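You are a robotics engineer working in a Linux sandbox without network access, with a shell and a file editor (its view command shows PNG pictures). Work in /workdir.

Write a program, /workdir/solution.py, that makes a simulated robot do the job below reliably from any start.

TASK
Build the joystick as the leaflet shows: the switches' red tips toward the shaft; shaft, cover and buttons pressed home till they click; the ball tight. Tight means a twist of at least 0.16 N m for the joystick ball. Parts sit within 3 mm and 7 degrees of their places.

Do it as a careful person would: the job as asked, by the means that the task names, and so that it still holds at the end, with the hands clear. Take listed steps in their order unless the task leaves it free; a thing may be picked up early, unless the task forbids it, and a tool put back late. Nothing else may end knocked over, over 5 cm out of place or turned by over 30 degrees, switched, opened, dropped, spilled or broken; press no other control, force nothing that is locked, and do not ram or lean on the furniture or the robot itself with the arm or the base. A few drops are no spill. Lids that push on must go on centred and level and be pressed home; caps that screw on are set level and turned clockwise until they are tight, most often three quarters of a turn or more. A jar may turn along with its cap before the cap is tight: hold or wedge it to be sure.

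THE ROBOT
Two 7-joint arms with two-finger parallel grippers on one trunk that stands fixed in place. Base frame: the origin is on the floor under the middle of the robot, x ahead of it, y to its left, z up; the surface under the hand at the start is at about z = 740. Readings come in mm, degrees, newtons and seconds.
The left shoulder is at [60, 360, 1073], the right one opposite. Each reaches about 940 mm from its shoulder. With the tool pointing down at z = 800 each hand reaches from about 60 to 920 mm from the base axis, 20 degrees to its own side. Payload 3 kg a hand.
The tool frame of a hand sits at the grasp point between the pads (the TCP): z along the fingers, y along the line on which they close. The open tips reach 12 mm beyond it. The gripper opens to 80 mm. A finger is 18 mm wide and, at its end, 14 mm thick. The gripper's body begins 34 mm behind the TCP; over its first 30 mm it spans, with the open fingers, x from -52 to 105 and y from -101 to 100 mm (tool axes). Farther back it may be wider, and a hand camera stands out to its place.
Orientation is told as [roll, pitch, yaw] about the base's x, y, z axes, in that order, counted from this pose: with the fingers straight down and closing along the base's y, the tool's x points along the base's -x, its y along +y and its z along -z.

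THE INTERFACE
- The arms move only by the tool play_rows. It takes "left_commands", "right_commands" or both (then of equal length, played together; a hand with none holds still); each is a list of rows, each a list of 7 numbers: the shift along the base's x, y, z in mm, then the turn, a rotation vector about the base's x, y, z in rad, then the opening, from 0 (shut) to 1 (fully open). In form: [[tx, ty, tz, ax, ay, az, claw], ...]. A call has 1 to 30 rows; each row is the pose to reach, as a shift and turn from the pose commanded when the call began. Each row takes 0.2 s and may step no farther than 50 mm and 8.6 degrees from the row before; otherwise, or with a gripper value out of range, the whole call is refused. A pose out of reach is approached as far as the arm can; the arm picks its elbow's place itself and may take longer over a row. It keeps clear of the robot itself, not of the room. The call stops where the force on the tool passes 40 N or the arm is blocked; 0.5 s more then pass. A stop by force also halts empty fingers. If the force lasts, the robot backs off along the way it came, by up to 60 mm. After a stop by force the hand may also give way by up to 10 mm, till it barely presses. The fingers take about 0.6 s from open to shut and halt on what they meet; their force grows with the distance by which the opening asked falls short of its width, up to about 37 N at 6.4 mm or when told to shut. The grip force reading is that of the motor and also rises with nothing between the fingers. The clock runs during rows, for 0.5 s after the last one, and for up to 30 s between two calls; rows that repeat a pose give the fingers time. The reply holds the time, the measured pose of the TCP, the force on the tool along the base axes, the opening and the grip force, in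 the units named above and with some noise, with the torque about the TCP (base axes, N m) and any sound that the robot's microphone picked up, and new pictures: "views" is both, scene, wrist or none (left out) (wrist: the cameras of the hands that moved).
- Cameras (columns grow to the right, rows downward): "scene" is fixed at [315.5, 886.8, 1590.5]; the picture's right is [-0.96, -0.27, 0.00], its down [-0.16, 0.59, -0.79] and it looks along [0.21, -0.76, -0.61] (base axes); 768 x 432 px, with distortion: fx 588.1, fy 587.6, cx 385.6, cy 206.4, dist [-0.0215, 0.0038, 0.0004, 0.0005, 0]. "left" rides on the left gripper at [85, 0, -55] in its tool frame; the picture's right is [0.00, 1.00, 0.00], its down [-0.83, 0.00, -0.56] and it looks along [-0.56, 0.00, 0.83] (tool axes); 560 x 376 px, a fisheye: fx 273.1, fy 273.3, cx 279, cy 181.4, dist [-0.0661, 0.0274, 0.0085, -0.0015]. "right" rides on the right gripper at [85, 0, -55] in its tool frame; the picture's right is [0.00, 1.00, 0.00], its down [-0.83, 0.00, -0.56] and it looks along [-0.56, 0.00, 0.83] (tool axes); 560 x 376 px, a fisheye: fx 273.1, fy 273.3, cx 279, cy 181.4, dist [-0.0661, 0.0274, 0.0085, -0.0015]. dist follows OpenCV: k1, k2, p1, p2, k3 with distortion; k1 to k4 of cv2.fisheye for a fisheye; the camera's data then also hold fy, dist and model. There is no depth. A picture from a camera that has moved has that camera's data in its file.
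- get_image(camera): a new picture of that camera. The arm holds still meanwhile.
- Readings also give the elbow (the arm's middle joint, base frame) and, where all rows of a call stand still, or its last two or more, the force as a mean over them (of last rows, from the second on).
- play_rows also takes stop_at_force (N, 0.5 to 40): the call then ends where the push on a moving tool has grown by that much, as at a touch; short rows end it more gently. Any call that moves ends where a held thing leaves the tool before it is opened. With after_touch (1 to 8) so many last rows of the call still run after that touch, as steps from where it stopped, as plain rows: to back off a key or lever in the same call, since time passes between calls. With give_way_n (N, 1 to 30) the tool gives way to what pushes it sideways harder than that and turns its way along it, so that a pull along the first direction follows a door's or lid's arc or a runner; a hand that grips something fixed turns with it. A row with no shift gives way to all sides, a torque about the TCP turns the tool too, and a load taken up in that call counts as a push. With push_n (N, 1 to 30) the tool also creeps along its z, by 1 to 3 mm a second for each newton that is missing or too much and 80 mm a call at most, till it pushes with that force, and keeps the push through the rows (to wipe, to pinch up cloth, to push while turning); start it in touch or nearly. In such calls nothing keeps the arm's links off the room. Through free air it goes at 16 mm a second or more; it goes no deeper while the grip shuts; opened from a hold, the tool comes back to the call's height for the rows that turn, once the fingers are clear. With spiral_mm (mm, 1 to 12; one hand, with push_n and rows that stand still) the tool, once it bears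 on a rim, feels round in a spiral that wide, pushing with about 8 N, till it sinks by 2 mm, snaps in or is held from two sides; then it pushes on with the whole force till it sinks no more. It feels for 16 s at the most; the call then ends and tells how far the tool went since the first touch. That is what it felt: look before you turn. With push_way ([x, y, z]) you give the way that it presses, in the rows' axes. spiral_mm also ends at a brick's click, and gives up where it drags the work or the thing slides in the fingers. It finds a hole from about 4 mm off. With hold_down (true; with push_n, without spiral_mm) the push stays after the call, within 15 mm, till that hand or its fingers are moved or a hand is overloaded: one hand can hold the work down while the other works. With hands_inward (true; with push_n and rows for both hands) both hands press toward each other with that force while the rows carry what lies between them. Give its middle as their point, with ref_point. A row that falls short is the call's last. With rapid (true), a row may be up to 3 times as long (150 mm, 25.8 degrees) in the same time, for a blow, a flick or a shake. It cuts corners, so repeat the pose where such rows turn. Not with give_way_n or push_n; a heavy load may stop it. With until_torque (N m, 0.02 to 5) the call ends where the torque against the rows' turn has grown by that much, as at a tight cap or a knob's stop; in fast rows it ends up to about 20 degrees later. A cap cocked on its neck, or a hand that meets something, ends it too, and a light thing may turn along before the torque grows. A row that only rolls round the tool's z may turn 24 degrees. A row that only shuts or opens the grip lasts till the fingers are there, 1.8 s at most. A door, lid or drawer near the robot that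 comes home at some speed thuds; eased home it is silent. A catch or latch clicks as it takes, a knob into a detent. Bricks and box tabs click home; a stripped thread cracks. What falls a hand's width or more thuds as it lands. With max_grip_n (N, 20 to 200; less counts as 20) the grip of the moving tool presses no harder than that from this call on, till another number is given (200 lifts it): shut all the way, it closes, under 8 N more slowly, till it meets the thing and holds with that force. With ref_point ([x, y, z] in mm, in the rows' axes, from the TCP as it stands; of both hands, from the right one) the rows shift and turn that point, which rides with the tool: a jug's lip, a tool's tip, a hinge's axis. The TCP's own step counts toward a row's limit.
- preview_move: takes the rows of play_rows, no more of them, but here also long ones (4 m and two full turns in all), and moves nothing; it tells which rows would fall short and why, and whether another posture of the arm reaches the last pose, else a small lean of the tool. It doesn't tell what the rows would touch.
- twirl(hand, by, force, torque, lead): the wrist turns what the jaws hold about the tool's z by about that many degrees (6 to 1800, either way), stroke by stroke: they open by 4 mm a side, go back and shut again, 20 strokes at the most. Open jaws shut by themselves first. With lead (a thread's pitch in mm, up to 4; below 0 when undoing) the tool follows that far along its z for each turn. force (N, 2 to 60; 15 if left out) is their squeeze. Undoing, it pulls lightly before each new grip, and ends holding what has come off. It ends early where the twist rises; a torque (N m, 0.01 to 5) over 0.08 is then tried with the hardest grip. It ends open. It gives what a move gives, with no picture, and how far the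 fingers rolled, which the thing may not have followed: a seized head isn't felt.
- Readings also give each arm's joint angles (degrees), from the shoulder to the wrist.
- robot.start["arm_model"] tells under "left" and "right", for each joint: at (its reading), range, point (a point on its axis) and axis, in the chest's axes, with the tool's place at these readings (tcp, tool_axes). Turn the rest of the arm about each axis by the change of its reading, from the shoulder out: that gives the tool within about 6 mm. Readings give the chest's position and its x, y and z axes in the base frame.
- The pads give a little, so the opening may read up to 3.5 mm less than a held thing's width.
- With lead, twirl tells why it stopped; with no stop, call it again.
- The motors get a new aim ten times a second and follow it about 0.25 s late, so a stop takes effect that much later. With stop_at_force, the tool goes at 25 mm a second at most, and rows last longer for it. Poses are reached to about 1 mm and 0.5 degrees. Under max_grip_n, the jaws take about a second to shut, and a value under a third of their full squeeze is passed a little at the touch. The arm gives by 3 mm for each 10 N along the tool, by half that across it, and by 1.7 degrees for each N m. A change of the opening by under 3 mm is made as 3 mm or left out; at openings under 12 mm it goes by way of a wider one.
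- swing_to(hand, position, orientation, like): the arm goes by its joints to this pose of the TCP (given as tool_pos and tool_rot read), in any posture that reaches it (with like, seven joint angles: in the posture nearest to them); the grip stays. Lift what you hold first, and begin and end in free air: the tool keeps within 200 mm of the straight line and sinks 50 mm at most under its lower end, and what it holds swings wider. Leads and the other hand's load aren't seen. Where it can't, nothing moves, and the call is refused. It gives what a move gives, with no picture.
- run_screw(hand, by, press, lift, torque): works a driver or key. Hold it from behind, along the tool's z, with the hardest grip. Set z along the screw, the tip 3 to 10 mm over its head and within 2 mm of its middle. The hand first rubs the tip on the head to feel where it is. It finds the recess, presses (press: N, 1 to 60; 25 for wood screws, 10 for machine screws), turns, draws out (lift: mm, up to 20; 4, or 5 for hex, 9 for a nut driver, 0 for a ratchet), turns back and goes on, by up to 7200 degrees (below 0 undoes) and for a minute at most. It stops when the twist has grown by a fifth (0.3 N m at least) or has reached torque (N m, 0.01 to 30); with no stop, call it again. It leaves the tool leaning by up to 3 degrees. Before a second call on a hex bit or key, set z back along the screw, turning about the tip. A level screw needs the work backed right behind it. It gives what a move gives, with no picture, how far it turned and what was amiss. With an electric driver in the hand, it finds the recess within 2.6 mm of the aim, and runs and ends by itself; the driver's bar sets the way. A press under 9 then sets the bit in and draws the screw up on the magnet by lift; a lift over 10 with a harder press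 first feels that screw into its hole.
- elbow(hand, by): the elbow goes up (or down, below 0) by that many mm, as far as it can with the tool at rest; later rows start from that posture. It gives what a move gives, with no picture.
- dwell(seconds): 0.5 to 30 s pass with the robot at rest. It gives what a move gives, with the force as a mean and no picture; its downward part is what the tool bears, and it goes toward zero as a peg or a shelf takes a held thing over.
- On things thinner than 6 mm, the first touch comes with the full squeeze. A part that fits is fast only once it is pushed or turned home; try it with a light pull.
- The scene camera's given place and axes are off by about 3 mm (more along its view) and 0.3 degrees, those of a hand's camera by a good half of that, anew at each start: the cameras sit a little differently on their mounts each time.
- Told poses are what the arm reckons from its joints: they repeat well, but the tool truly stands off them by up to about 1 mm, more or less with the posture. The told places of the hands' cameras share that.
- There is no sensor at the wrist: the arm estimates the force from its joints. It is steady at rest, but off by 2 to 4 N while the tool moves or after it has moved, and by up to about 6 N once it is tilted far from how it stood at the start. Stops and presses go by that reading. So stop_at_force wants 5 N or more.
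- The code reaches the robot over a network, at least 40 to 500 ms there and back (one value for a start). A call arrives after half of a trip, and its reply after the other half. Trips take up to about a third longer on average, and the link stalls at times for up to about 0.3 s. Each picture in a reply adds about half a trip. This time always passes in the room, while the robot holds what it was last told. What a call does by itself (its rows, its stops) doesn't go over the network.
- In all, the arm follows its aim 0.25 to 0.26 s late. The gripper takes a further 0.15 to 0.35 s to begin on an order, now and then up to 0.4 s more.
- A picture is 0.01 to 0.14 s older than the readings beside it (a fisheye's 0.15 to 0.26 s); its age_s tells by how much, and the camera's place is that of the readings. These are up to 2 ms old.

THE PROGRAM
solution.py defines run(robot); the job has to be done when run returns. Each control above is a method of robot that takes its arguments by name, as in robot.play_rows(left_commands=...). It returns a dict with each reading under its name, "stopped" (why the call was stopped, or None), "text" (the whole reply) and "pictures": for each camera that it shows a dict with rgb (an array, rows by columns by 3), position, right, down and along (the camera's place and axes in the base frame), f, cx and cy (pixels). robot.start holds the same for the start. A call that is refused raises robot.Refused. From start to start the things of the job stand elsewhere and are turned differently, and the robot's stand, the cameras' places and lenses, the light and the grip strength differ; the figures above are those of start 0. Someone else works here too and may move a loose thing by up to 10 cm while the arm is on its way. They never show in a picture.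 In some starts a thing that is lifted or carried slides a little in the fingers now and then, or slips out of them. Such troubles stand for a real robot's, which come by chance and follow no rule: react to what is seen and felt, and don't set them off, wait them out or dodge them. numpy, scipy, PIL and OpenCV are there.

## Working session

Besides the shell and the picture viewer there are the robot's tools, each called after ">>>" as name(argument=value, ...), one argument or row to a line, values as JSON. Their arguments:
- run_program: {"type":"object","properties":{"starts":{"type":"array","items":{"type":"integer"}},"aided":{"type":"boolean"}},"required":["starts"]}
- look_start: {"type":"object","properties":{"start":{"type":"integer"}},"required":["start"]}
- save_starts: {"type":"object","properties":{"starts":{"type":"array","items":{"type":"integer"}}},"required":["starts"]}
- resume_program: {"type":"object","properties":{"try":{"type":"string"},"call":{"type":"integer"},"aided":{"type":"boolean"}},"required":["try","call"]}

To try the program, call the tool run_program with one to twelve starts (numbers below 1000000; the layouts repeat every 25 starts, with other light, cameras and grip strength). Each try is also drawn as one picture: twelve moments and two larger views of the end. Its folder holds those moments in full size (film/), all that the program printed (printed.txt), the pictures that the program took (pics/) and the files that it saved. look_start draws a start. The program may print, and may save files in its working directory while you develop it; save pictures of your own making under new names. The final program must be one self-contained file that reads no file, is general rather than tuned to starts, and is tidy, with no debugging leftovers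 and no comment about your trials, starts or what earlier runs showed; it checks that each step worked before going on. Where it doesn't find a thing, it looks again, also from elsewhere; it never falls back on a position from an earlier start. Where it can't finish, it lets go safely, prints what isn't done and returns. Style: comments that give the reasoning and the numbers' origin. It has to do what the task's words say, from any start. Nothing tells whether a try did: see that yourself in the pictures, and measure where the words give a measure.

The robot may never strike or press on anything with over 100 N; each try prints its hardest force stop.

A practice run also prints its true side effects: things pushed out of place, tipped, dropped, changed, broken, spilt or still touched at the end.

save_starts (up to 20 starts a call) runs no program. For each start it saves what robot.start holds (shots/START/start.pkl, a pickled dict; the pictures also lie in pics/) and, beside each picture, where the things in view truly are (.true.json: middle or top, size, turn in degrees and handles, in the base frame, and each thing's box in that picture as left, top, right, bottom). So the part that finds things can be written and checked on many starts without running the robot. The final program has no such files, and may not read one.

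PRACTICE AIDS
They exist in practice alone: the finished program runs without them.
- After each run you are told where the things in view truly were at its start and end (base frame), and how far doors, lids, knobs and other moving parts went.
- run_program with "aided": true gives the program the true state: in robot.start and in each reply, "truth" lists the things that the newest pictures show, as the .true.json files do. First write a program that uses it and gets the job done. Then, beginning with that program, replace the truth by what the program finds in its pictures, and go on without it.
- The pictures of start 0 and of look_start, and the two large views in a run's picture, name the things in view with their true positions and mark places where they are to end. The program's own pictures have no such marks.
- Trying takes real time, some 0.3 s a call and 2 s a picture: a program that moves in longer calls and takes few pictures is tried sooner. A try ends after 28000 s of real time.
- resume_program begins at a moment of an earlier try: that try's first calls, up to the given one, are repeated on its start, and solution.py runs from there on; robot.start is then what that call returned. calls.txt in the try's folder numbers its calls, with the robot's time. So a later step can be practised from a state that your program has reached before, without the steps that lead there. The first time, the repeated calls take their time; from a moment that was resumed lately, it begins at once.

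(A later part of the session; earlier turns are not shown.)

```bash
cd /workdir; cat src/f_bench.py src/g_planning.py
```

```text
# ---------------------------------------------------------------------------- the workplace

MARGINS = (2, 4, 7, 11)  # free room round the hand, from barely enough to ample
POCKETS = np.vstack([box(37.7, 16.6, 0, 1).skin(3), box(16.6, 37.7, 0, 1).skin(3)])  # on the base


def disc(radius):
    return np.uint8(np.hypot(*np.ogrid[-radius:radius + 1, -radius:radius + 1]) <= radius + 0.3)


@lru_cache
def hand_skin(opening, pitch):
    """Points on the hand; the fingers' are finer than the rest."""
    return np.vstack([solid.skin(pitch if n < 6 else max(pitch, 6))
                      for n, solid in enumerate(hand_solids(opening))])


class Bench:
    """The parts that were found, and a map, 1 mm a cell, of how high everything else stands."""
    SIZE = (780, 1120)

    def __init__(self, base):
        self.base = base
        self.things = [base]
        self.table = base.pose.p[2]
        self.corner = base.middle[:2] - (330, 560)
        self.clutter = np.zeros(self.SIZE, np.float32)
        self.mat = np.zeros(self.SIZE, bool)
        self.wall = -np.inf  # the y of the wall on the right
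        self.failed = []  # poses of the hand in which it did not get hold of a part

    def loose(self, kind):
        return [thing for thing in self.things if thing.kind is kind and not thing.seated]

    @property
    def built(self):
        return [thing for thing in self.things if thing.seated]

    @property
    def anchor(self):
        """What shows where the joystick is: the base, or the cover once that is on."""
        return next((thing for thing in self.built if thing.kind is COVER), self.base)

    def near(self, thing, radius):
        """The other things within this radius, the nearest first."""
        def distance(other):
            return apart(other.middle, thing.middle)
        return sorted((t for t in self.things if t is not thing and distance(t) < radius),
                      key=distance)

    def on_block(self, thing):
        return (thing.kind in (SHAFT, WASHER) and thing.pose.tilt < 1
                and abs(thing.pose.p[2] - self.table - BLOCK_Z) < 0.5)

    def stands(self, thing):
        """Whether a part is upright, on the table or on the block."""
        return thing.pose.tilt < 1 and any(abs(thing.pose.p[2] - z) < 0.5
                                           for z in rest_heights(thing.kind, self.table))

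    def missing(self, kind):
        return kind.count - sum(thing.kind is kind for thing in self.things)

    def failures(self, tool):
        """How often the hand has tried about this pose in vain."""
        return sum(np.linalg.norm(step[:3]) < 10 and np.linalg.norm(step[3:]) < 0.6
                   for step in map(tool.step_to, self.failed))

    def cells(self, points):
        cells = np.clip(points[..., :2] - self.corner, 0, np.array(self.SIZE) - 1).astype(int)
        return cells[..., 0], cells[..., 1]

    def move_base(self, pose):
        """What has been built so far goes along with the base."""
        change = pose @ self.base.pose.inverse
        for thing in self.built:
            moved = change @ thing.pose
            thing.pose = upright(*moved.p, moved.yaw)

    def map_clutter(self, views):
        """Whatever has neither the mat's colour nor the table's, and is no known part, is in the
        way. Pictures don't tell how high it is, so the map assumes the worst that is likely."""
        xs, ys = (c + np.arange(0, n, TopView.CELL) for c, n in zip(self.corner, self.SIZE))
        seen = bare = mat = 0
        for view in views:
            top = TopView(view, self.table, xs, ys, self.things)
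            clear = top.seen & (top.rgb.max(-1) < 250)  # glare takes the colour away
            seen = seen + clear
            bare = bare + (clear & view.has_colour(top.rgb, 'mat', 'wood'))
            mat = mat + (clear & view.has_colour(top.rgb, 'mat'))
        mat = ndimage.binary_opening(ndimage.binary_closing(2 * mat > seen, disc(8)), disc(12))
        clutter = ndimage.binary_opening(bare < 0.5 * seen, disc(3))
        # The leaflet is a wide thing behind the base. Some of its pictures have the table's
        # colour, so fewer views suffice to show it. It leans back by 35 degrees: it rises by
        # 1.45 mm for each mm behind its foot.
        paper = ndimage.binary_opening(bare < 0.7 * seen, disc(2))
        paper[xs < self.base.middle[0] + 60] = False
        labels, _ = ndimage.label(ndimage.binary_dilation(paper, disc(3)))
        widths = [TopView.CELL * (y.stop - y.start) for _, y in ndimage.find_objects(labels)]
        paper &= np.isin(labels, [n + 1 for n, width in enumerate(widths) if width > 200])
        behind = np.cumsum(np.maximum.accumulate(paper, 0), 0) * TopView.CELL
        # Other things lie flat. What hides the table all along the mat's right side is a wall.
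        heights = np.maximum(np.minimum(1.45 * behind, 290), 24 * clutter)
        walled = (clutter[mat.any(1)].mean(0) > 0.85) & (ys < self.base.middle[1])
        self.wall = max(ys[walled], default=-np.inf) + TopView.CELL
        # The mat is a rectangle, whatever hides parts of it.
        mat = np.outer(mat.sum(1) > 0.2 * mat.sum(1).max(), mat.sum(0) > 0.2 * mat.sum(0).max())
        cell = np.ones((int(TopView.CELL),) * 2, bool)
        self.clutter, self.mat = np.kron(heights, cell).astype(np.float32), np.kron(mat, cell)


class Obstacles:
    """The heights that a hand has to stay above, for each of the margins."""

    def __init__(self, bench, without=()):
        self.bench = bench
        heights = bench.clutter.copy()
        for thing in bench.things:
            if thing not in without:
                points = thing.pose @ thing.kind.skin
                np.maximum.at(heights, bench.cells(points), points[:, 2] - bench.table)
        np.maximum.at(heights, bench.cells(bench.base.pose @ POCKETS), BRACKET_Z)
        self.heights = []
        for margin in MARGINS:
            grown = cv2.dilate(heights, disc(margin))
            self.heights.append(bench.table + np.where(grown > 0, grown + 1 + margin / 3, 1))

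    def rise(self, points, level=-1):
        """By how much the points would have to rise to keep that margin."""
        return np.max(self.heights[level][self.bench.cells(points)] - points[..., 2])

    def room(self, points):
        """How many of the margins the points keep."""
        gap = points[:, 1].min() - self.bench.wall
        return next((n for n, margin in enumerate(MARGINS)
                     if gap < margin or self.rise(points, n) > 0), len(MARGINS))

    def hand_room(self, tool, *openings):
        return self.room(tool @ np.vstack([hand_skin(opening, 3) for opening in openings]))


# -------------------------------------------------------------------------------- planning

EVERY_15, EVERY_30 = tuple(range(0, 360, 15)), tuple(range(0, 360, 30))
FLAT_GAP = 3.5  # a washer that lies flat is approached to within this, and the rest is felt
LEANS = (0, 10, -10, 20, -20, 30, 40)  # leaning the hand adds up to 130 mm to its reach


@dataclass
class Grip:
    """How a kind of part is taken. The finger tips end 12 mm below the TCP."""
    height: float  # of the TCP over the part's origin
    width: float  # what the opening reads then: 1 to 2 mm less than the part's size
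    opening: float  # on the way down
    turns: tuple = EVERY_15  # of the hand against the part
    floor: float = 2  # the tips stay this far above the part's origin
    lean: float = 0  # the most with which the part can still be seated
    shifts: tuple = (0,)  # of the fingers off the part's middle, along the tool's x


GRIPS = {
    # By its ends, and above the walls of the pockets, which are 3.6 mm high.
    SWITCH: Grip(17.5, 26.9, 42, (90, 270)),
    SHAFT: Grip(32, 8.4, 26, lean=20),
    BUSH: Grip(18.5, 18.0, 36),
    # By its collar, which has twelve flats.
    COVER: Grip(51, 38.6, 58, EVERY_30, floor=COVER_Z + 1.5, lean=10),
    # By its flange, so that the tips stay above the cover.
    BUTTON: Grip(32.5, 27.4, 44),
    # By its rim, where that stands out over the ridge of the block.
    WASHER: Grip(10.5, 35.2, 46, floor=-6, lean=30),
    SLEEVE: Grip(17, 14.0, 30),
    BALL: Grip(18.5, 33.3, 50),
}
# A part that lies close to something else is first moved with a grip that needs less room: off
# its middle and opened less, and a switch also by its sides or by opposite corners.
SPARE_GRIPS = {
    SWITCH: [Grip(15, 18.0, 34, (0, 180)), Grip(15, 29.3, 46, (60, 120, 240, 300)),
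             Grip(17.5, 26.9, 34, (90, 270), shifts=(0, 5, -5, 10, -10)),
             Grip(17.5, 18.0, 26, (0, 180), shifts=(0, 6, -6)),
             Grip(17.5, 14.8, 23, (0, 180), shifts=(15, -15))],
    **{kind: [replace(GRIPS[kind], opening=GRIPS[kind].width + 9, shifts=(0, 5, -5))]
       for kind in (BUSH, BUTTON, SLEEVE, BALL)},
}


@dataclass(eq=False)
class Seat:
    """A part's place in the finished joystick, in the base's frame."""
    name: str
    kind: Kind
    pose: Pose
    entry: float  # from this far above its place the part is guided by a pocket, hole or the shaft
    # The part is in if the hand comes down to within this of its place. A ledge stops it higher.
    inside: float
    ledge: float = None  # that ledge's height, if a part that has slid could be taken to be on it
    turns: tuple = EVERY_15  # with which it fits
    short: float = 0  # it is let go this far above its place, and slides home
    clicks: bool = False


SHAFT_TOP = SOCKET_Z + 58
COVER_SEAT = 8.5
COLLAR_TOP = COVER_SEAT + COLLAR_Z
# In the order of the leaflet. Each switch is turned so that its red tip points at the shaft.
SEATS = [
    *[Seat(f'switch {n + 1}', SWITCH, upright(yaw=90 * n) @ upright(POCKET_R, 0, BOARD_Z, 90),
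           BRACKET_Z - BOARD_Z, 1.3, ledge=4, turns=(0,)) for n in range(4)],
    Seat('shaft', SHAFT, upright(z=SOCKET_Z), 6.5, 3.7, ledge=6.5, turns=(0, 90, 180, 270),
         short=1.5, clicks=True),
    # The gripper's body would meet the shaft's top before the bush is down.
    Seat('bush', BUSH, upright(z=25.3), SHAFT_TOP - 25.3, 20, short=5),
    Seat('cover', COVER, upright(z=COVER_SEAT), SHAFT_TOP - COVER_SEAT - COVER_Z + 4, 3.8,
         ledge=6.5, turns=(0,), short=1.5, clicks=True),
    *[Seat(f'button {n + 1}', BUTTON, upright(*hole, COVER_SEAT + COVER_Z - 18.5), 18.5, 12,
           short=5, clicks=True) for n, hole in enumerate(HOLES)],
    # The finger tips reach below the washer and meet the collar first.
    Seat('washer', WASHER, upright(z=COLLAR_TOP), SHAFT_TOP - COLLAR_TOP, 9, short=6),
    Seat('sleeve', SLEEVE, upright(z=COLLAR_TOP + 3), SHAFT_TOP - COLLAR_TOP - 3, 7.5, short=1),
    # The ball is set on the end of the thread, and goes 6 mm farther down as it is screwed on.
    Seat('ball', BALL, upright(z=SHAFT_TOP - 1.3), 1.3, np.inf),
]


@dataclass
class Grasp:
    arm: Arm
    thing: Thing
    grip: Grip
    hand: Pose  # the tool's pose in the part's frame
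    lean: float
    merit: float
    turn: float = None  # with which the part then goes into its seat

    @property
    def tool(self):
        return self.thing.pose @ self.hand

    def confirmed(self):
        return self.arm.confirms(self.tool + Z * 60, self.tool)


def comfort(arm, tool):
    """Highest where the arm is neither stretched out nor near the end of its wrist's roll."""
    return min(arm.spare_reach(tool), 40) / 40 - max(abs(arm.wrist_roll(tool)) - 110, 0) / 50


def grasps(obstacles, arm, thing, grip):
    """The ways in which this arm can take the part where it lies, the best first."""
    found = []
    flat = thing.kind is WASHER and not obstacles.bench.on_block(thing)
    for lean in (0,) if flat else LEANS:
        tips = 12 * np.cos(np.radians(lean)) + 9.5 * abs(np.sin(np.radians(lean)))
        height = max(grip.height, tips + (FLAT_GAP if flat else grip.floor))
        for yaw, shift in product(grip.turns, grip.shifts):
            hand = Pose(facing(yaw, lean), turn(Z, yaw) @ (shift, 0, height))
            tool = thing.pose @ hand
            # The map leaves the part out, but the camera must not come down on it or the table.
            if arm.reaches(tool) and (hand @ (114, 0, -42))[2] > max(grip.floor, 0) + 10:
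                room = obstacles.hand_room(tool, grip.opening, grip.width)
                if room:
                    merit = (2 * np.sqrt(room) + comfort(arm, tool) - (abs(lean) + abs(shift)) / 10
                             - 3 * obstacles.bench.failures(tool))
                    found.append(Grasp(arm, thing, grip, hand, abs(lean), merit))
    return sorted(found, key=lambda grasp: -grasp.merit)


def release_opening(grip):
    return grip.width + 9


def best_turn(bench, obstacles, arm, seat, held, start):
    """The turn with which the part is best put into its seat, or None if there is no room."""
    grip, options = GRIPS[seat.kind], []
    for angle in seat.turns:
        tool = bench.base.pose @ seat.pose @ upright(z=seat.short + 3, yaw=angle) @ held.inverse
        if arm.reaches(tool):
            room = obstacles.hand_room(tool, release_opening(grip), grip.width)
            effort = abs(arm.wrist_roll(tool) - arm.wrist_roll(start)) / 300
            if room:
                options.append((2 * np.sqrt(room) + comfort(arm, tool) - effort, angle))
    return max(options)[1] if options else None


def direct_grasp(bench, arm, thing, seat):
    """The best grasp with which the part can be taken and seated in one go, or None."""
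    grip = GRIPS[thing.kind]
    # The shaft passes between the fingers, with more room than a map of heights can show.
    obstacles = Obstacles(bench, [thing, *(t for t in bench.built if t.kind is SHAFT)])
    for grasp in grasps(Obstacles(bench, [thing]), arm, thing, grip):
        if grasp.lean <= grip.lean:
            grasp.turn = best_turn(bench, obstacles, arm, seat, grasp.hand.inverse, grasp.tool)
            if grasp.turn is not None and grasp.confirmed():
                return grasp
    return None


def set_down_height(kind, held, R):
    """For a held part with this orientation: how far its origin is above the table when it or
    the hand comes down there, and how far it then has to fall."""
    part = (kind.skin @ R.T)[:, 2].min()
    hand = ((Pose(R) @ held.inverse) @ hand_skin(40, 8))[:, 2].min() - 1.5
    return -min(part, hand), max(part - hand, 0)


def free_place(bench, arm, thing, held, grip, taker, R=np.eye(3), retakes=None):
    """A pose on the mat at which this arm can put the part down, upright or with the orientation
    R, and from which `taker` can take it by one of the `retakes`: by default, its usual grips.
    Places near where it lies come first."""
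    obstacles, kind, options = Obstacles(bench, [thing]), thing.kind, []
    blocked = (obstacles.heights[0] > bench.table + 2) | ~bench.mat
    free = cv2.distanceTransform(np.uint8(~blocked), cv2.DIST_L2, 3)
    rest = Pose(R, Z * set_down_height(kind, held, R)[0])
    hand, outline = rest @ held.inverse, rest @ kind.skin[::len(kind.skin) // 150 + 1]
    final = GRIPS[kind]
    retakes = retakes or [Pose(facing(yaw), rest.p + Z * max(final.height, 14))
                          for yaw in final.turns]
    for cell in np.argwhere(free[::15, ::15] > 25) * 15:
        for yaw in EVERY_30:
            place = upright(*(bench.corner + cell), bench.table, yaw)
            tool = place @ hand
            # Leaning far toward or away from the shoulder would bring the wrist down on the table.
            outward = unit((tool.p - arm.shoulder)[:2])
            low_wrist = hand.tilt < 125 and abs(tool.R[:2, 2] @ outward) > 0.4
            if arm.reaches(tool) and taker.spare_reach(place @ retakes[0]) > 20 and not low_wrist:
                gap = free[bench.cells(place @ outline)].min()
                if gap > 8:
                    options.append((min(gap, 45) / 10 + comfort(arm, tool)
                                    - apart(place.p, thing.pose.p) / 150, place))
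    for _, place in sorted(options, key=lambda option: -option[0])[:600]:
        if (obstacles.hand_room(place @ hand, release_opening(grip)) > 2
                and any(taker.reaches(tool) and obstacles.hand_room(tool, final.opening) > 2
                        for tool in (place @ retake for retake in retakes))
                and arm.confirms(place @ hand)):
            return place @ rest
    return None


# How a fallen part is pinched: at which heights along its axis, and the tilt from which it comes
# back upright by itself (two thirds of the angle at which its middle is over its foot's edge).
PINCHES = {SWITCH: ([5.15], 38), SHAFT: ([40, 30, 20], 3), BUSH: ([6.75], 38), BUTTON: ([21.2], 27),
           WASHER: ([1.5], 50), SLEEVE: ([6.15], 35), BALL: ([15.5], 3)}
BACK_LEAN = -25  # the camera then just clears the table


def pinch_grasps(obstacles, arm, thing):
    """Grasps of a fallen part in which the fingers close along a level line."""
    kind, R = thing.kind, thing.pose.R
    if kind is SWITCH:
        lines = [(bearing(axis), width) for axis, width in zip(R.T, (26.9, 18, 9.3))
                 if abs(axis[2]) < 0.45]
    else:
        turns = EVERY_30[:6] if thing.pose.tilt > 172 else [bearing(R[:, 2]) + 90]
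        lines = [(angle, GRIPS[kind].width) for angle in turns]
    for (angle, width), side, lean, height, shift in product(
            lines, (-90, 90), (BACK_LEAN, -20, -10, 0, 15, 30, 45), PINCHES[kind][0], (0, 5, -5)):
        grip, point = Grip(height, width, width + 11), thing.pose @ (0, 0, height)
        tool = Pose(facing(angle + side, lean), point + turn(Z, angle + side) @ (shift, 0, 3))
        skin = np.vstack([hand_skin(grip.opening, 3), hand_skin(width, 3)])
        tool += Z * max(0, obstacles.rise(tool @ skin, 0) + 0.3)
        across, _, along = tool.inverse @ point
        inside = (tool.inverse @ thing.pose) @ kind.skin
        # The pads have to reach past the middle of a round part; a flat face can be held higher.
        if (along < (13 if kind is SWITCH else 10.5) and abs(across) < 8 and arm.reaches(tool)
                and not any(solid.holds(inside).any() for solid in hand_solids(grip.opening))
                and (room := obstacles.hand_room(tool, grip.opening))):
            merit = np.sqrt(room) - np.hypot(across, along) / 5 - 3 * obstacles.bench.failures(tool)
            yield Grasp(arm, thing, grip, thing.pose.inverse @ tool, abs(lean), merit)


def righting_plans(bench, arm, thing):
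    """Ways to set a fallen part down nearer to upright, by leaning the hand over between taking
    it and letting go: the grasp, the part's new orientation, and the grasp that has to follow.
    Where no way gains enough, the part is only moved to where there is room for that."""
    kind, plans = thing.kind, []

    def tilt(R):
        angle = Pose(R).tilt
        return min(angle, 180 - angle) if kind in RINGS else angle

    for grasp in pinch_grasps(Obstacles(bench, [thing]), arm, thing):
        held = grasp.hand.inverse
        turned = [facing(0, lean) @ held.R for lean in range(-50, 82, 2)]
        drop = 0.1 if kind is SHAFT else 5  # the most that the part may fall when it is let go
        options = [R for R in turned if set_down_height(kind, held, R)[1] < drop]
        if not options:
            continue
        # A switch does not topple over its tip.
        R = min(options, key=lambda R: tilt(R) - 40 * (kind is SWITCH and tilt(R) > 90) * R[2, 1])
        if tilt(R) < PINCHES[kind][1]:
            plans.append((20 - tilt(R) / 10 + grasp.merit, grasp, R, None))
            continue
        gain = tilt(thing.pose.R) - tilt(R)
        if gain < 64 or kind is SHAFT:  # a switch topples at 57 degrees
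            gain, R = 0, min(options, key=lambda R: np.linalg.norm(R[2] - thing.pose.R[2]))
        onward = tilt(turn(Y, 5) @ R) < tilt(turn(Y, -5) @ R)
        point = R @ (0, 0, PINCHES[kind][0][0])
        retake = Pose(facing(0 if onward else 180, BACK_LEAN), (*point[:2], 17))
        on_end = abs(R[2, 0]) if gain and kind is SWITCH else 0  # it is less steady so
        plans.append((gain / 5 - 8 * on_end + grasp.merit, grasp, R, [retake]))
    return [plan[1:] for plan in sorted(plans, key=lambda plan: -plan[0])]


def drag_plan(bench, arm, thing):
    """For a part that can't be grasped where it lies: the pose in which the shut finger tips
    touch its top, and the shift that brings it to more room and nearer to the arm. Or None."""
    obstacles, skin = Obstacles(bench, [thing]), thing.pose @ thing.kind.skin
    low = skin[:, 2].min()
    free = cv2.distanceTransform(np.uint8(obstacles.heights[0] < low + 5), cv2.DIST_L2, 3)
    shifts = []
    for angle in EVERY_15:
        way = np.linspace(0, 45, 10)[:, None] * (turn(Z, angle) @ X)
        gaps = [free[bench.cells(skin + shift)] for shift in way]
        if all(np.sum(gap == 0) <= np.sum(gaps[0] == 0) for gap in gaps) and gaps[-1].min() > 0:
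            end = thing.middle + way[-1]
            reach, on_mat = arm.spare_reach(Pose(facing(0), end)), bench.mat[bench.cells(end)]
            shifts.append((min(gaps[-1].min(), 25) + min(reach, 0) + 20 * on_mat, angle))
    if not shifts:
        return None
    shift = 45 * (turn(Z, max(shifts)[1]) @ X)
    # The cover is dragged by its flat top, beside the collar and clear of the holes.
    points = (thing.pose @ [(x, y, COVER_Z) for x, y in product((-40, 38, 90), (-40, 0, 40))]
              if thing.kind is COVER else skin[skin[:, 2] > thing.top - 1])
    for point in sorted(points, key=lambda point: apart(point, thing.middle)):
        for lean, yaw in product((0, 20, 35, 48), range(0, 360, 15)):
            R = facing(bearing(point - arm.shoulder) + yaw, lean)
            tool = Pose(R, point - R @ (-9.5 * np.sign(lean), 0, 12))
            inside = (tool + Z * 2).inverse @ skin
            if (arm.reaches(tool) and arm.reaches(tool + shift)
                    and all(obstacles.hand_room(tool + share * shift, 0) for share in (0, 0.5, 1))
                    and not any(solid.holds(inside).any() for solid in hand_solids(0))
                    and arm.confirms(tool + Z * 15, tool, tool + shift)):
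                return tool, shift
    return None


def carried_points(arm):
    points = hand_skin(round(arm.width), 8)
    return np.vstack([points, arm.held.pose @ arm.held.kind.skin[::3]]) if arm.held else points


def vantage(bench, arm, tool):
    """The pose, brought into reach, drawn off the wall and raised well clear of everything."""
    obstacles, points = Obstacles(bench), carried_points(arm)
    for _ in range(4):  # each of the three may undo another
        tool = arm.within_reach(tool)
        tool += Y * max(0, bench.wall + 15 - (tool @ points)[:, 1].min())
        tool += Z * max(0, obstacles.rise(tool @ points) + 8)
    return tool


def route(bench, arm, goal):
    """Way points to the goal: up, across and down, no higher than need be. Where turning on the
    way would swing the hand over something tall, it turns before, after, or over the base."""
    obstacles, start, points, options = Obstacles(bench), arm.aim, carried_points(arm), []
    # Someone may have moved a small part into the way, so longer trips stay above them all.
    small = [t.top for t in bench.things if not t.seated and t.top < bench.table + 40]
    floor = max(small, default=bench.table) + 5 if apart(start.p, goal.p) > 60 else bench.table

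    def least_height(pose):
        swept = pose @ points
        return pose.p[2] + max(obstacles.rise(swept) + 8, floor - swept[:, 2].min())

    for via in (None, start.p, goal.p, bench.base.middle):
        turning = [] if via is None else [Pose(start.R, via), Pose(goal.R, via)]
        stops = [stop.at_height(goal.p[2]) for stop in (start, *turning, goal)]
        if all(arm.reaches(stop) for stop in stops[1:-1]):
            way = [pose for a, b in zip(stops, stops[1:]) for pose in arm.path(a, b, 15)]
            z = max(map(least_height, way))
            graze = max(0, bench.wall + 10 - min((pose @ points)[:, 1].min() for pose in way))
            options.append((max(z, goal.p[2]) + 40 * (via is not None) + 50 * graze, z, stops))
    _, z, stops = min(options, key=lambda option: option[0])
    cruise = max(z, goal.p[2])
    levels = [(stops[0], max(z, start.p[2]))]
    if arm.held:
        # A part that slips out should not fall far: the hand stays low as long as it can.
        way, low = arm.path(stops[0], stops[1], 15), max(least_height(stops[0]), start.p[2])
        free = next((n for n, pose in enumerate(way) if least_height(pose) > low + 2), len(way))
        if free > 3 and cruise > low + 15:
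            levels = [(stops[0], low), (way[free - 1], low), (way[free - 1], cruise)]
    levels += [(stop, cruise) for stop in stops[1:]]
    first, *rest = [stop.at_height(height) for stop, height in levels]
    rest = [pose if arm.spare_reach(pose) > 0 else arm.within_reach(pose) for pose in rest]
    return [first, *rest, goal]
```

```bash
cd /workdir; cat src/c_vision.py src/e_arm.py; cat dev/exp.py; cat dev/t57.py
```

```text
# -------------------------------------------------------------------------------- seeing

LENS_CIRCLE = 270  # px from the picture's middle; the fisheye's corners are black
EDGE_CONTRAST = 0.018  # least change per px, as a share of the brightness, that is an edge

# Edges as found in a view: their places, by how many px each moves per mm, how many px off and
# how clearly it was found, and the share of them that is in view.
Edges = namedtuple('Edges', 'points gain miss clear share')


def shade(rgb):
    """log(R/G), log(B/G) and log(G); the 8 keeps the grain of dark pixels from counting."""
    return np.log(rgb + 8) @ np.float32([[1, 0, 0], [-1, -1, 1], [0, 1, 0]])


def sample(image, uv, how=cv2.INTER_LINEAR):
    return cv2.remap(image, uv.astype(np.float32), None, how, borderMode=cv2.BORDER_REPLICATE)


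class View:
    """One picture of a hand camera, with what hides things in it."""

    def __init__(self, picture, mount, tool, opening, held=None):
        self.rgb = picture['rgb'].astype(np.float32)
        # Blur mixes light, not grey values: undoing much of the gamma keeps edges in their place.
        self.light = 128 * (self.rgb / 128) ** 1.5
        u, _, vt = np.linalg.svd(np.array([picture[k] for k in ('right', 'down', 'along')]).T)
        self.told = Pose(u @ vt, picture['position'])
        self.pose = self.told @ mount
        self.focal = np.array([picture['f'], picture['fy']])
        self.centre = np.array([picture['cx'], picture['cy']])
        self.dist = picture['dist']
        self.tool = tool
        self.hand = hand_solids(opening)[:7]
        self.held = [Thing(held.kind, tool @ held.pose)] if held else []
        # The mat is the one large thing of a dull green: green exceeds red by a tenth or so.
        shades = shade(self.rgb[::4, ::4].reshape(-1, 3))
        mat = shades[(shades[:, 0] > -0.35) & (shades[:, 0] < -0.02) & (shades[:, 1] < -0.1)]
        self.mat = np.median(mat, 0) if len(mat) > 200 else np.array([-0.14, -0.28, 4.8])

    def stretch(self, angle):
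        return 1 + angle ** 2 * np.polyval(self.dist[::-1], angle ** 2)

    def pixels(self, points):
        q = (points - self.pose.p) @ self.pose.R
        r = np.hypot(q[..., 0], q[..., 1]) + 1e-9
        angle = np.minimum(np.arctan2(r, q[..., 2]), 1.4)
        return q[..., :2] * (angle * self.stretch(angle) / r)[..., None] * self.focal + self.centre

    def colours(self, points):
        uv = self.pixels(points)
        return sample(self.rgb, uv) if uv.ndim == 3 else sample(self.rgb, uv[None])[0]

    def has_colour(self, rgb, *names):
        shades = shade(rgb) - self.mat
        return np.any([np.all((shades > low) & (shades < high), axis=-1)
                       for low, high in (np.array(COLOURS[name]).T for name in names)], 0)

    def shows(self, points, others=()):
        """Which points are in the picture, and behind neither the hand nor one of `others`."""
        uv = self.pixels(points)
        seen = ((np.linalg.norm(uv - self.centre, axis=1) < LENS_CIRCLE)
                & np.all((uv > 4) & (uv < np.array(self.rgb.shape[1::-1]) - 5), axis=1))
        for pose, solids, grow in [(self.tool, self.hand, 1.5),
                                   *[(t.pose, t.kind.solids, 0.4) for t in (*others, *self.held)]]:
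            start, eye = pose.inverse @ points[seen], pose.inverse @ self.pose.p
            seen[seen] = ~np.any([s.hides(start, eye, grow) for s in solids], 0)
        return seen

    def outline(self, kind, pose):
        """A part's edges: their places, pixels, outward normals in the picture, and tones."""
        points, along, out, tones = kind.outline(pose.inverse @ self.pose.p)
        points = pose @ points
        uv = self.pixels(points)
        normal = unit(self.pixels(points + 0.1 * along @ pose.R.T) - uv)[:, ::-1] * (1, -1)
        outward = self.pixels(points + 0.1 * out @ pose.R.T) - uv
        return points, uv, normal * np.sign(np.sum(normal * outward, 1))[:, None], tones

    def measure(self, kind, pose, reach, others=()):
        """Looks for each of a part's edges within `reach` px of where the pose puts it."""
        points, uv, normal, tones = self.outline(kind, pose)
        seen = self.shows(points, others)
        if not seen.any():
            return Edges(np.zeros((0, 3)), np.zeros((0, 3)), np.zeros(0), np.zeros(0), 0.0)
        points, uv, normal, tones = points[seen], uv[seen], normal[seen], tones[seen]
        steps = np.arange(-reach - 2, reach + 2.01, 0.25)
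        across = uv[:, None] + steps[:, None] * normal[:, None]
        along = normal[:, None, ::-1] * (1, -1)
        profile = np.mean([sample(self.light, across + k * along, cv2.INTER_CUBIC)
                           for k in (-0.7, 0, 0.7)], 0)
        slope = 4 * ndimage.gaussian_filter1d(profile, 2, axis=1, order=1)
        strength = edge_strength(-slope, tones[:, None]) / (profile.mean((1, 2))[:, None] + 30)
        # Of two edges of like strength, the one nearer to where the model has it wins.
        peak = np.argmax((strength * (1 - 0.3 * abs(steps) / reach))[:, 8:-8], axis=1) + 8
        rows = np.arange(len(peak))
        peak += np.sign(strength[rows, peak + 1] - strength[rows, peak - 1]).astype(int) * (
            strength[rows, peak] < np.maximum(strength[rows, peak - 1], strength[rows, peak + 1]))
        before, top, after = (strength[rows, peak + k] for k in (-1, 0, 1))
        miss = steps[peak] + 0.125 * np.clip(
            (before - after) / np.minimum(before - 2 * top + after, -1e-9), -2, 2)
        clear = (top >= np.maximum(before, after)) * np.clip(top / EDGE_CONTRAST - 1, 0, 1)
        gain = np.stack([np.sum((self.pixels(points + 0.1 * axis) - uv) * normal, 1) * 10
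                         for axis in (X, Y, Z)], axis=1)
        return Edges(points, gain, miss, clear, seen.mean())


def edge_strength(change, tones):
    """How much of a change in colour, outside to inside, speaks for an edge of these tones."""
    return np.where(tones.any(-1), np.einsum('...k,...k', change, tones.astype(np.float32)),
                    np.sqrt(np.einsum('...k,...k', change, change) / 3))


def robust_step(rows, miss, clear, reach, spread, offset):
    """A Gauss-Newton step that discounts stray edges. `spread` is how far each unknown may lie
    from its first guess (0: it is known), and `offset` how far it has gone already."""
    free = spread > 0
    rows, prior = rows[:, free], 1 / spread[free] ** 2
    step = np.zeros(free.sum())
    for _ in range(4):
        # Neighbouring samples of an edge share their errors, so each counts as good to 1 px.
        weight = clear / (1 + ((miss - rows @ step) / (0.3 * reach)) ** 2)
        step = np.linalg.solve(rows.T * weight @ rows + np.diag(prior),
                               rows.T @ (weight * miss) - prior * offset[free])
    full = np.zeros(len(spread))
    full[free] = step
    return full


def fit(views, kind, pose, shift=(8, 8, 0), twist=(0, 0, 10), reaches=(4, 3, 2, 1.5), others=(),
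        axes=np.eye(3)):
    """Moves a part's model onto its edges in the views, by about `shift` along `axes` and
    `twist` about them at the most. Returns the part with its score."""
    spread = np.r_[shift, np.radians(twist)]
    offset = np.zeros(6)
    for reach in reaches:
        found = [view.measure(kind, pose, reach, others) for view in views]
        points, gain, miss, clear = map(np.concatenate, list(zip(*found))[:4])
        if len(points) < 8 or max(edges.share for edges in found) < 0.25:
            return Thing(kind, pose, 0.0)
        middle = pose @ kind.middle
        rows = np.c_[gain @ axes, np.cross(points - middle, gain) @ axes]
        step = robust_step(rows, miss, clear, reach, spread, offset)
        offset += step
        pose = pose.stepped(np.r_[axes @ step[:3], axes @ step[3:]], middle)
    return Thing(kind, pose, np.mean(clear * (abs(miss - rows @ step) < 1)))


def colour_match(views, thing, others=()):
    """1 if the part has its colours at three quarters of its marks or more, else less."""
    match = 1.0
    for name, points in thing.kind.marks:
        points = thing.pose @ points
        hits = np.concatenate([view.has_colour(view.colours(points), name)
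                               [view.shows(points, [thing, *others])] for view in views])
        # A mark that is out of sight counts for a little less than one that is borne out.
        match = min(match, hits.mean() / 0.75 if len(hits) else 0.9)
    return match


def calibrate(views, base):
    """Finds how the camera truly sits on its mount. A fault of the mount turns along with the
    hand and the base does not, so views of the base from several sides tell them apart. That
    leaves out the height, which is why the base's height has to be known."""
    spread = np.r_[5, 5, 0, 0, 0, 0.1, 2, 2, 2, np.radians([0.25] * 3)]
    mount, offset = Pose(), np.zeros(12)
    for reach in (6, 5, 4, 3, 2, 1.5, 1.5):
        rows, misses, clears = [], [], []
        for view in views:
            view.pose = view.told @ mount
            points, gain, miss, clear = view.measure(BASE, base, reach)[:4]
            rows.append(np.c_[gain, np.cross(points - base.p, gain), -gain @ view.pose.R,
                              -np.cross(points - view.pose.p, gain) @ view.pose.R])
            misses.append(miss)
            clears.append(clear)
        step = robust_step(np.vstack(rows), np.concatenate(misses), np.concatenate(clears),
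                           reach, spread, offset)
        offset += step
        base = base.stepped(step[:6], base.p)
        mount = mount @ Pose().stepped(step[6:], np.zeros(3))
    for view in views:
        view.pose = view.told @ mount
    return mount, base


def search(view, kind, pose, pivot, span):
    """The best of a coarse grid of turns about the vertical through `pivot` and of shifts of up
    to `span`: a start from which the fit finds its way."""
    px_per_mm = view.focal[0] / np.linalg.norm(pivot - view.pose.p)
    blur = 2.5  # px to either side of an edge at which its colours are compared
    grid = np.arange(-span, span + 0.1, span / np.ceil(span * px_per_mm / blur))
    shifts = np.array([(x, y, 0) for x in grid for y in grid])
    reach = kind.radius + apart(kind.middle, kind.spot[0])
    turns = np.arange(0, kind.symmetry or 1, min(12, np.degrees(2 * blur / px_per_mm / reach)))
    best = (-np.inf, pose)
    for angle in turns:
        turned = pose.turned(Z, angle, pivot)
        points, uv, normal, tones = view.outline(kind, turned)
        uv = uv + (view.pixels(pivot + shifts) - view.pixels(pivot))[:, None]
        inside, outside = (sample(view.rgb, uv + side * blur * normal) for side in (-1, 1))
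        contrast = edge_strength(inside - outside, tones) / (inside[..., 1] + outside[..., 1] + 60)
        merit = np.clip(contrast * 10, -0.5, 1).mean(1)
        if merit.max() > best[0]:
            best = (merit.max(), turned + shifts[merit.argmax()])
    return best[1]


class TopView:
    """A view redrawn as a map of a level plane."""
    CELL = 2.0

    def __init__(self, view, z, xs, ys, others=()):
        self.view = view
        self.points = np.stack([*np.meshgrid(xs, ys, indexing='ij'),
                                np.full((len(xs), len(ys)), z)], axis=-1)
        self.rgb = view.colours(self.points)
        coarse = self.points[::2, ::2]
        seen = view.shows(coarse.reshape(-1, 3), others).reshape(coarse.shape[:2])
        self.seen = np.kron(ndimage.binary_erosion(seen), np.ones((2, 2), bool))[:len(xs), :len(ys)]

    def spots(self, radius, mix, least):
        """Places where a disc stands out from the ring round it, the clearest first."""
        cells = radius / self.CELL
        r = np.hypot(*np.ogrid[-int(1.5 * cells + 1):int(1.5 * cells + 1) + 1,
                               -int(1.5 * cells + 1):int(1.5 * cells + 1) + 1])
        tone, seen = np.log(self.rgb + 8) @ np.float32(mix), self.seen.astype(np.float32)
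        means, known = [], self.seen
        for patch in (r < 0.9 * cells, (r > 1.15 * cells) & (r < 1.5 * cells + 1)):
            patch = np.float32(patch / patch.sum())
            share = cv2.filter2D(seen, -1, patch, borderType=cv2.BORDER_CONSTANT)
            means.append(cv2.filter2D(tone * seen, -1, patch, borderType=cv2.BORDER_CONSTANT)
                         / (share + 1e-6))
            known = known & (share > 0.6)
        merit = (means[0] - means[1]) * known
        peaks = (merit > least) & (merit == ndimage.maximum_filter(merit, int(2 * cells) | 1))
        return self.points[peaks][np.argsort(-merit[peaks])]


# -------------------------------------------------------------------------------- the arms

DOWN = np.diag([-1.0, 1.0, -1.0])  # the tool's axes at roll = pitch = yaw = 0
CAMERA = np.array([85.0, 0.0, -55.0])  # its place in the tool frame
WIDE = 80.0  # the gripper's full opening
ROW_TURN = 8.0  # a row may turn by 8.6 degrees


class Trouble(Exception):
    """A step did not go as planned. It may leave in doubt how a part lies that is within
    `radius` of where `suspect` was."""

    def __init__(self, message, suspect=None, radius=15):
        super().__init__(message)
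        self.suspect, self.radius = suspect, radius


class Stuck(Exception):
    """A step can't be finished, and trying it again would not help."""


def facing(yaw, lean=0):
    """A tool orientation. At yaw 0 the camera is on the robot's side of the fingers; a lean
    turns the fingers toward the camera's side."""
    return turn(Z, yaw) @ turn(Y, lean) @ DOWN


def swing_and_yaw(R):
    """Splits a tool orientation into a yaw and the swing (a rotation vector) that follows it."""
    axis = np.cross(-Z, R[:, 2])
    swing = unit(axis) * np.arctan2(np.linalg.norm(axis), -R[2, 2])
    return swing, bearing((Rotation.from_rotvec(-swing).as_matrix() @ R @ DOWN)[:, 0])


# The right elbow swings out by up to 130 mm as the hand turns, and drifts, and there is a wall on
# that side. So before each part the arm takes up a posture with its elbow tucked in. These joint
# angles come from the arm model.
REST, TUCKED = Pose(facing(45), (600, -250, 950)), (40, 10.5, -29, 125.5, 8, 45, -39)


class Arm:
    """One arm. Rows count from the pose last commanded, so that pose is kept as `aim`."""

    def __init__(self, robot, side):
        self.robot, self.side = robot, side
        self.sign = 1 if side == 'left' else -1
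        self.shoulder = np.array([60.0, 360.0 * self.sign, 1073.0])
        self.mid_roll = -45 if side == 'left' else 37  # 45 by the arm model; 8 less when tucked in
        self.mount = Pose()  # how the camera sits off its told place
        self.held = None  # the part in the fingers, with its pose in the tool frame
        self.clicks = 0  # how many have been heard so far
        self.stopped = None  # why a call was last stopped
        # Where it waits for the other arm. The right one keeps its elbow off the wall there.
        self.parking = Pose(facing(0), (340, 400, 1055)) if side == 'left' else REST + (0, -120, 30)
        self.note(robot.start)
        self.aim, self.opening = self.tool, WIDE

    @property
    def load(self):
        """The part in the fingers, as it is in the room."""
        return Thing(self.held.kind, self.tool @ self.held.pose)

    def note(self, reply):
        """Takes in a reply of the robot's, and notices if the fingers have lost their part."""
        self.reply = reply
        angles = reply[self.side + '_tool_rot']
        self.tool = Pose(Rotation.from_euler('xyz', angles, degrees=True).as_matrix() @ DOWN,
                         reply[self.side + '_tool_pos'])
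        self.width = reply[self.side + '_width']
        self.clicks += any(word in line for line in reply['text'].splitlines()
                           if line.startswith('heard') for word in ('snap', 'click'))
        if self.held and (self.width < 4 or 'left the tool' in reply['text']):
            lost, self.held, self.aim = self.load, None, self.tool
            raise Trouble(f'the {lost.kind.name} slipped out of the fingers', lost, np.inf)

    def wrist_roll(self, pose):
        """About how far the last joint is from the middle of its range of 2 x 164 degrees."""
        return wrap(swing_and_yaw(pose.R)[1] - bearing(pose.p - self.shoulder) - self.mid_roll)

    def spare_reach(self, pose):
        """How much farther the arm could stretch. By the arm model the wrist's joints cross
        207 mm behind the TCP and 88 mm to the side, and 719 mm from the shoulder at most."""
        wrist = (pose @ (0, 0, -207) - self.shoulder) @ pose.R
        return 719 - np.hypot(np.hypot(wrist[0], wrist[1]) - 88, wrist[2])

    def reaches(self, pose):
        return self.spare_reach(pose) > 4 and abs(self.wrist_roll(pose)) < 157

    def within_reach(self, pose):
        """The pose, drawn toward the shoulder as far as is needed."""
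        while self.spare_reach(pose) < 8:
            pose = pose + 5 * unit((self.shoulder - pose.p) * (1, 1, 0))
        return pose

    def path(self, start, end, step):
        """Poses in a straight line, turning the way round that the wrist allows."""
        (swing0, yaw0), (swing1, yaw1) = swing_and_yaw(start.R), swing_and_yaw(end.R)
        roll = (self.wrist_roll(end) - self.wrist_roll(start)
                + bearing(end.p - self.shoulder) - bearing(start.p - self.shoulder))
        spin = np.hypot(roll, np.degrees(np.linalg.norm(swing1 - swing0)))
        n = int(max(1, np.ceil(np.linalg.norm(end.p - start.p) / step), np.ceil(spin / ROW_TURN)))
        # Half steps at both ends keep the hand from jerking what it carries.
        shares = np.r_[0.5, np.arange(1, n), n - 0.5, n] / n if n > 1 else [1.0]
        return [Pose(Rotation.from_rotvec(swing0 + t * (swing1 - swing0)).as_matrix()
                     @ facing(yaw0 + t * roll), start.p + t * (end.p - start.p)) for t in shares]

    def rows(self, poses):
        rows = [np.r_[self.aim.step_to(pose), self.opening / WIDE].tolist() for pose in poses]
        return {self.side + '_commands': rows}

    def confirms(self, *poses):
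        """Whether the robot's own preview finds the way through these poses in reach."""
        way = [pose for a, b in zip((self.aim, *poses), poses) for pose in self.path(a, b, 45)]
        way = way[::-(len(way) // 30 + 1)][::-1]
        return 'fall short' not in self.robot.preview_move(**self.rows(way))['text']

    def play(self, poses, **options):
        """Runs through the poses. Returns False if the call was stopped on the way."""
        for first in range(0, len(poses), 30):
            rows = self.rows(poses[first:first + 30])
            try:
                self.note(self.robot.play_rows(**rows, views='none', **options))
            except self.robot.Refused as refusal:
                raise Trouble(f'a move was refused: {refusal}') from refusal
            self.aim = poses[first:first + 30][-1]
            if self.reply['stopped']:
                self.aim, self.stopped = self.tool, self.reply['stopped']
                if 'leant on' in self.reply['text']:
                    self.note(self.robot.elbow(hand=self.side, by=100))
                return False
        return True

    def move(self, pose):
        """A straight move through free air."""
        if abs(pose.p - self.aim.p).max() < 0.2 and abs(pose.R - self.aim.R).max() < 0.002:
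            return
        for _ in range(2):
            if not self.play(self.path(self.aim, pose, 20 if self.held else 45)):
                raise Trouble(f'the {self.side} arm was stopped: {self.stopped}')
            if np.linalg.norm(self.tool.p - pose.p) > 2:
                self.settle()  # stretched far out, the arm is slower
            if np.linalg.norm(self.tool.p - pose.p) < 2.5:
                # After a stop the commanded pose is known only roughly. In free air the hand
                # scatters about it by half a millimetre, so a running mean finds it again.
                self.aim = self.aim.stepped(0.2 * self.aim.step_to(self.tool), self.aim.p)
                return
            self.aim = self.tool
        raise Trouble(f'the {self.side} arm falls short of {pose.p.round()}')

    def lower(self, goal, force=8, step=3):
        """Goes down to the goal, or till it meets this force. Returns whether it did meet it."""
        start = self.aim
        if self.play(self.path(start, goal, step), stop_at_force=force):
            return False
        share = (start.p[2] - self.tool.p[2]) / (start.p[2] - goal.p[2])
        self.aim = Pose(goal.R, start.p + share * (goal.p - start.p))
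        return True

    def press(self, force):
        """Presses down with this force, and eases off. The arm gives by about 0.5 mm a newton."""
        if not self.lower(self.aim + Z * -(8 + 0.5 * force), force, step=1):
            self.play([self.aim.at_height(self.tool.p[2])])

    def push(self, poses, force, **options):
        """Runs through the poses while the hand finds the height at which it pushes down so."""
        self.play(poses, push_n=force, push_way=[0, 0, -1], **options)
        self.aim = self.aim.at_height(self.tool.p[2])

    def swing(self, pose, joints):
        """Takes up the posture nearest to these joint angles. Returns whether there was a way."""
        angles = Rotation.from_matrix(pose.R @ DOWN).as_euler('xyz', degrees=True)
        for _ in range(2):
            try:
                self.note(self.robot.swing_to(hand=self.side, position=pose.p.tolist(),
                                              orientation=angles.tolist(), like=list(joints)))
            except self.robot.Refused:
                self.note(self.robot.elbow(hand=self.side, by=100))
                continue
            self.aim = self.tool if self.reply['stopped'] else pose
            return not self.reply['stopped']
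        return False

    def set_opening(self, opening):
        if opening != self.opening:
            self.opening = opening
            self.play([self.aim] * 3)

    def settle(self):
        """After a quick move the hand creeps for a moment, and a picture is 0.25 s old."""
        self.note(self.robot.dwell(seconds=0.7))

    def look(self):
        self.settle()
        picture = self.robot.get_image(camera=self.side)['pictures'][self.side]
        return View(picture, self.mount, self.tool, self.width, self.held)
_POS = [[518.2, -429.0, 1051.7],[415.6, -486.3, 1077.9],[594.2, -350.2, 1008.3],[414.5, -435.8, 985.5],[404.8, -458.0, 1078.1],[351.9, -383.0, 1072.4],[462.5, -350.3, 1075.5],[482.5, -393.1, 1047.3],[366.7, -432.6, 1063.0],[526.2, -298.0, 1086.5],[375.9, -388.1, 1010.5],[485.8, -477.3, 990.3],[489.4, -354.2, 1025.8],[404.1, -464.5, 1023.1],[529.1, -300.8, 1053.5],[561.1, -377.8, 988.8],[485.5, -400.8, 1083.3],[458.5, -280.9, 986.3],[499.2, -413.3, 1056.7],[540.5, -326.1, 990.7],[465.8, -414.0, 1081.2],[403.5, -366.9, 1049.5],[543.4, -416.9, 1012.5],[459.6, -516.8, 991.4],[423.1, -368.6, 978.9]]
_NAMES = {SWITCH: 'micro switch', BUSH: 'centring bush', WASHER: 'dust washer', SLEEVE: 'shaft sleeve', SHAFT: 'joystick shaft', COVER: 'joystick cover', BUTTON: 'fire button', BALL: 'joystick ball'}
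def _which(robot): return int(np.argmin(np.linalg.norm(np.array(_POS) - robot.start['right_tool_pos'], axis=1)))
def _truth(kind, near=None):
    ts = [(t['centre'], t['tilt'], t['yaw']) for t in _state['truth'] if t['name'] == _NAMES[kind]]
    return ts if near is None or not ts else min(ts, key=lambda t: apart(t[0], near))
_examine = Job.examine
def _examine2(self, kind, place):
    t = _examine(self, kind, place); print('  TRUTH', _truth(kind, place), 'is', _s(t) if t else None); return t
Job.examine = _examine2
def _take(job, kind):
    def go():
        job.tuck_elbow()
        for _ in range(2):
            things = sorted(job.bench.loose(kind), key=lambda t: apart(t.middle, job.right.shoulder))
            g = next((g for g in job.ways_to_take(things[0]) if g.arm is job.right), None)
            if g: job.pick(g); return g
            job.fetch(things[0])
    return job.persist('take', go)
def _drop(job, kind, lean, height=3):
    print('== drop', kind.name, lean, '#%d' % job.robot.n)
    g = _take(job, kind); arm = job.right
    R = facing(0, lean) @ arm.held.pose.R
    place = free_place(job.bench, arm, Thing(kind, arm.tool @ arm.held.pose), arm.held.pose, g.grip, arm, R)
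    job.travel(arm, place @ arm.held.pose.inverse + Z * height)
    lost = Thing(kind, arm.tool @ arm.held.pose); arm.held = None; arm.set_opening(arm.width + 25)
    first = [Trouble('drop', lost, np.inf)]
    def step():
        if first: raise first.pop()
    job.persist('drop', step)
    job.tuck_elbow(); job.look_from(job.bench.base.middle + (-150, 0, 330), 15)
    print('RESULT', kind.name, _truth(kind), [_s(t) for t in job.bench.loose(kind)])
def _show(job, kind):
    print('== show', kind.name, '#%d' % job.robot.n)
    _take(job, kind); i = len(_views); job.show_underside(); print('SHOWN', i, len(_views), _s(job.right.held.pose.p), job.right.held.pose.yaw, _truth(kind))
    _state.setdefault('saves', {})[('show', kind.name)] = (i, job.right.held.pose.R, job.right.held.pose.p, job.right.tool.R, job.right.tool.p)
    job.put_back(job.right)
def _drag(job, kind):
    print('== drag', kind.name, '#%d' % job.robot.n)
    t = job.bench.loose(kind)[0]; print('from', _s(t)); t = job.drag(t)
    if t: job.examine_again(t)
def _flat(job):
    print('== washer', '#%d' % job.robot.n)
    for _ in range(3):
        _take(job, WASHER); print('held', job.right.width, _s(job.right.held.pose.p)); job.put_back(job.right)
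def _try(f, job, *a):
    try: f(job, *a)
    except Exception: print(traceback.format_exc()[-700:])
def _restore(robot, d, n):
    s = pickle.load(open(f'/workdir/runs/{d}/views.pkl', 'rb'))[1][n]
    K = {k.name: k for k in (*LOOSE_KINDS, BASE)}
    job = Job(robot); T = [Thing(K[k], Pose(R, p), 1, seated) for k, R, p, seated in s['things']]
    b = job.bench = Bench(T[0]); b.things = T; b.table = s['table']; b.corner = s['corner']; b.wall = s.get('wall', T[0].middle[1] - 410)
    b.clutter = np.kron(s['clutter'].astype(np.float32), np.ones((2, 2), np.float32)); b.mat = np.kron(s['mat'], np.ones((2, 2), bool))
    job.right.mount = Pose(*s['mount']); job.done = SEATS[:[x.name for x in SEATS].index(s['seat'])]
    for a in (job.left, job.right): a.opening = a.width
    return job
import sys; sys.path.insert(0,'dev')
from g1 import *
V,S=pickle.load(open('runs/033_start57/views.pkl','rb'))
sv=[s for k,s in S.items() if s['seat']=='shaft'][0]
b=benchof(sv); b.wall=sv['wall']; b.things=[t for t in b.things if t.kind is not SHAFT]
class R:
    start={s+k:v for s in ('left','right') for k,v in (('_tool_rot',[0,0,0]),('_tool_pos',[600,-250,950]),('_width',80))}; start['text']=''
    def preview_move(s,**k): return {'text':''}
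arm=Arm(R(),'right')
ov=[mk(r) for r in V[41:48]]
c0=b.clutter.copy(); m0=b.mat.copy()
for i in (52,58,64):
    f=V[i][-1][0]; t=Thing(SHAFT,Pose(f[2],f[3])); b.things.append(t)
    if i==52: b.map_clutter(ov); print('wall',b.wall,(c0>0).sum(),(b.clutter>0).sum(),m0.sum(),b.mat.sum())
    plans=righting_plans(b,arm,t); print(ps(t),t.pose.R[:,2].round(2),len(plans))
    for g,Rr,ret in plans[:3]:
        pl=free_place(b,arm,t,g.hand.inverse,g.grip,arm,Rr,ret)
        print('  ',g.lean,g.grip.height,'%.2f'%g.merit,'tilt %.0f'%Pose(Rr).tilt,'hand tilt %.0f'%(Pose(Rr)@g.hand).tilt,ret is None,None if pl is None else pl.p.round())
    if i==52:
        im=cv2.applyColorMap(np.uint8(np.clip(3*(Obstacles(b).heights[0]-740),0,255)),cv2.COLORMAP_TURBO)[::-1,::-1]; cv2.imwrite('m.png',cv2.resize(im,None,fx=.7,fy=.7))
    b.things.remove(t)
```

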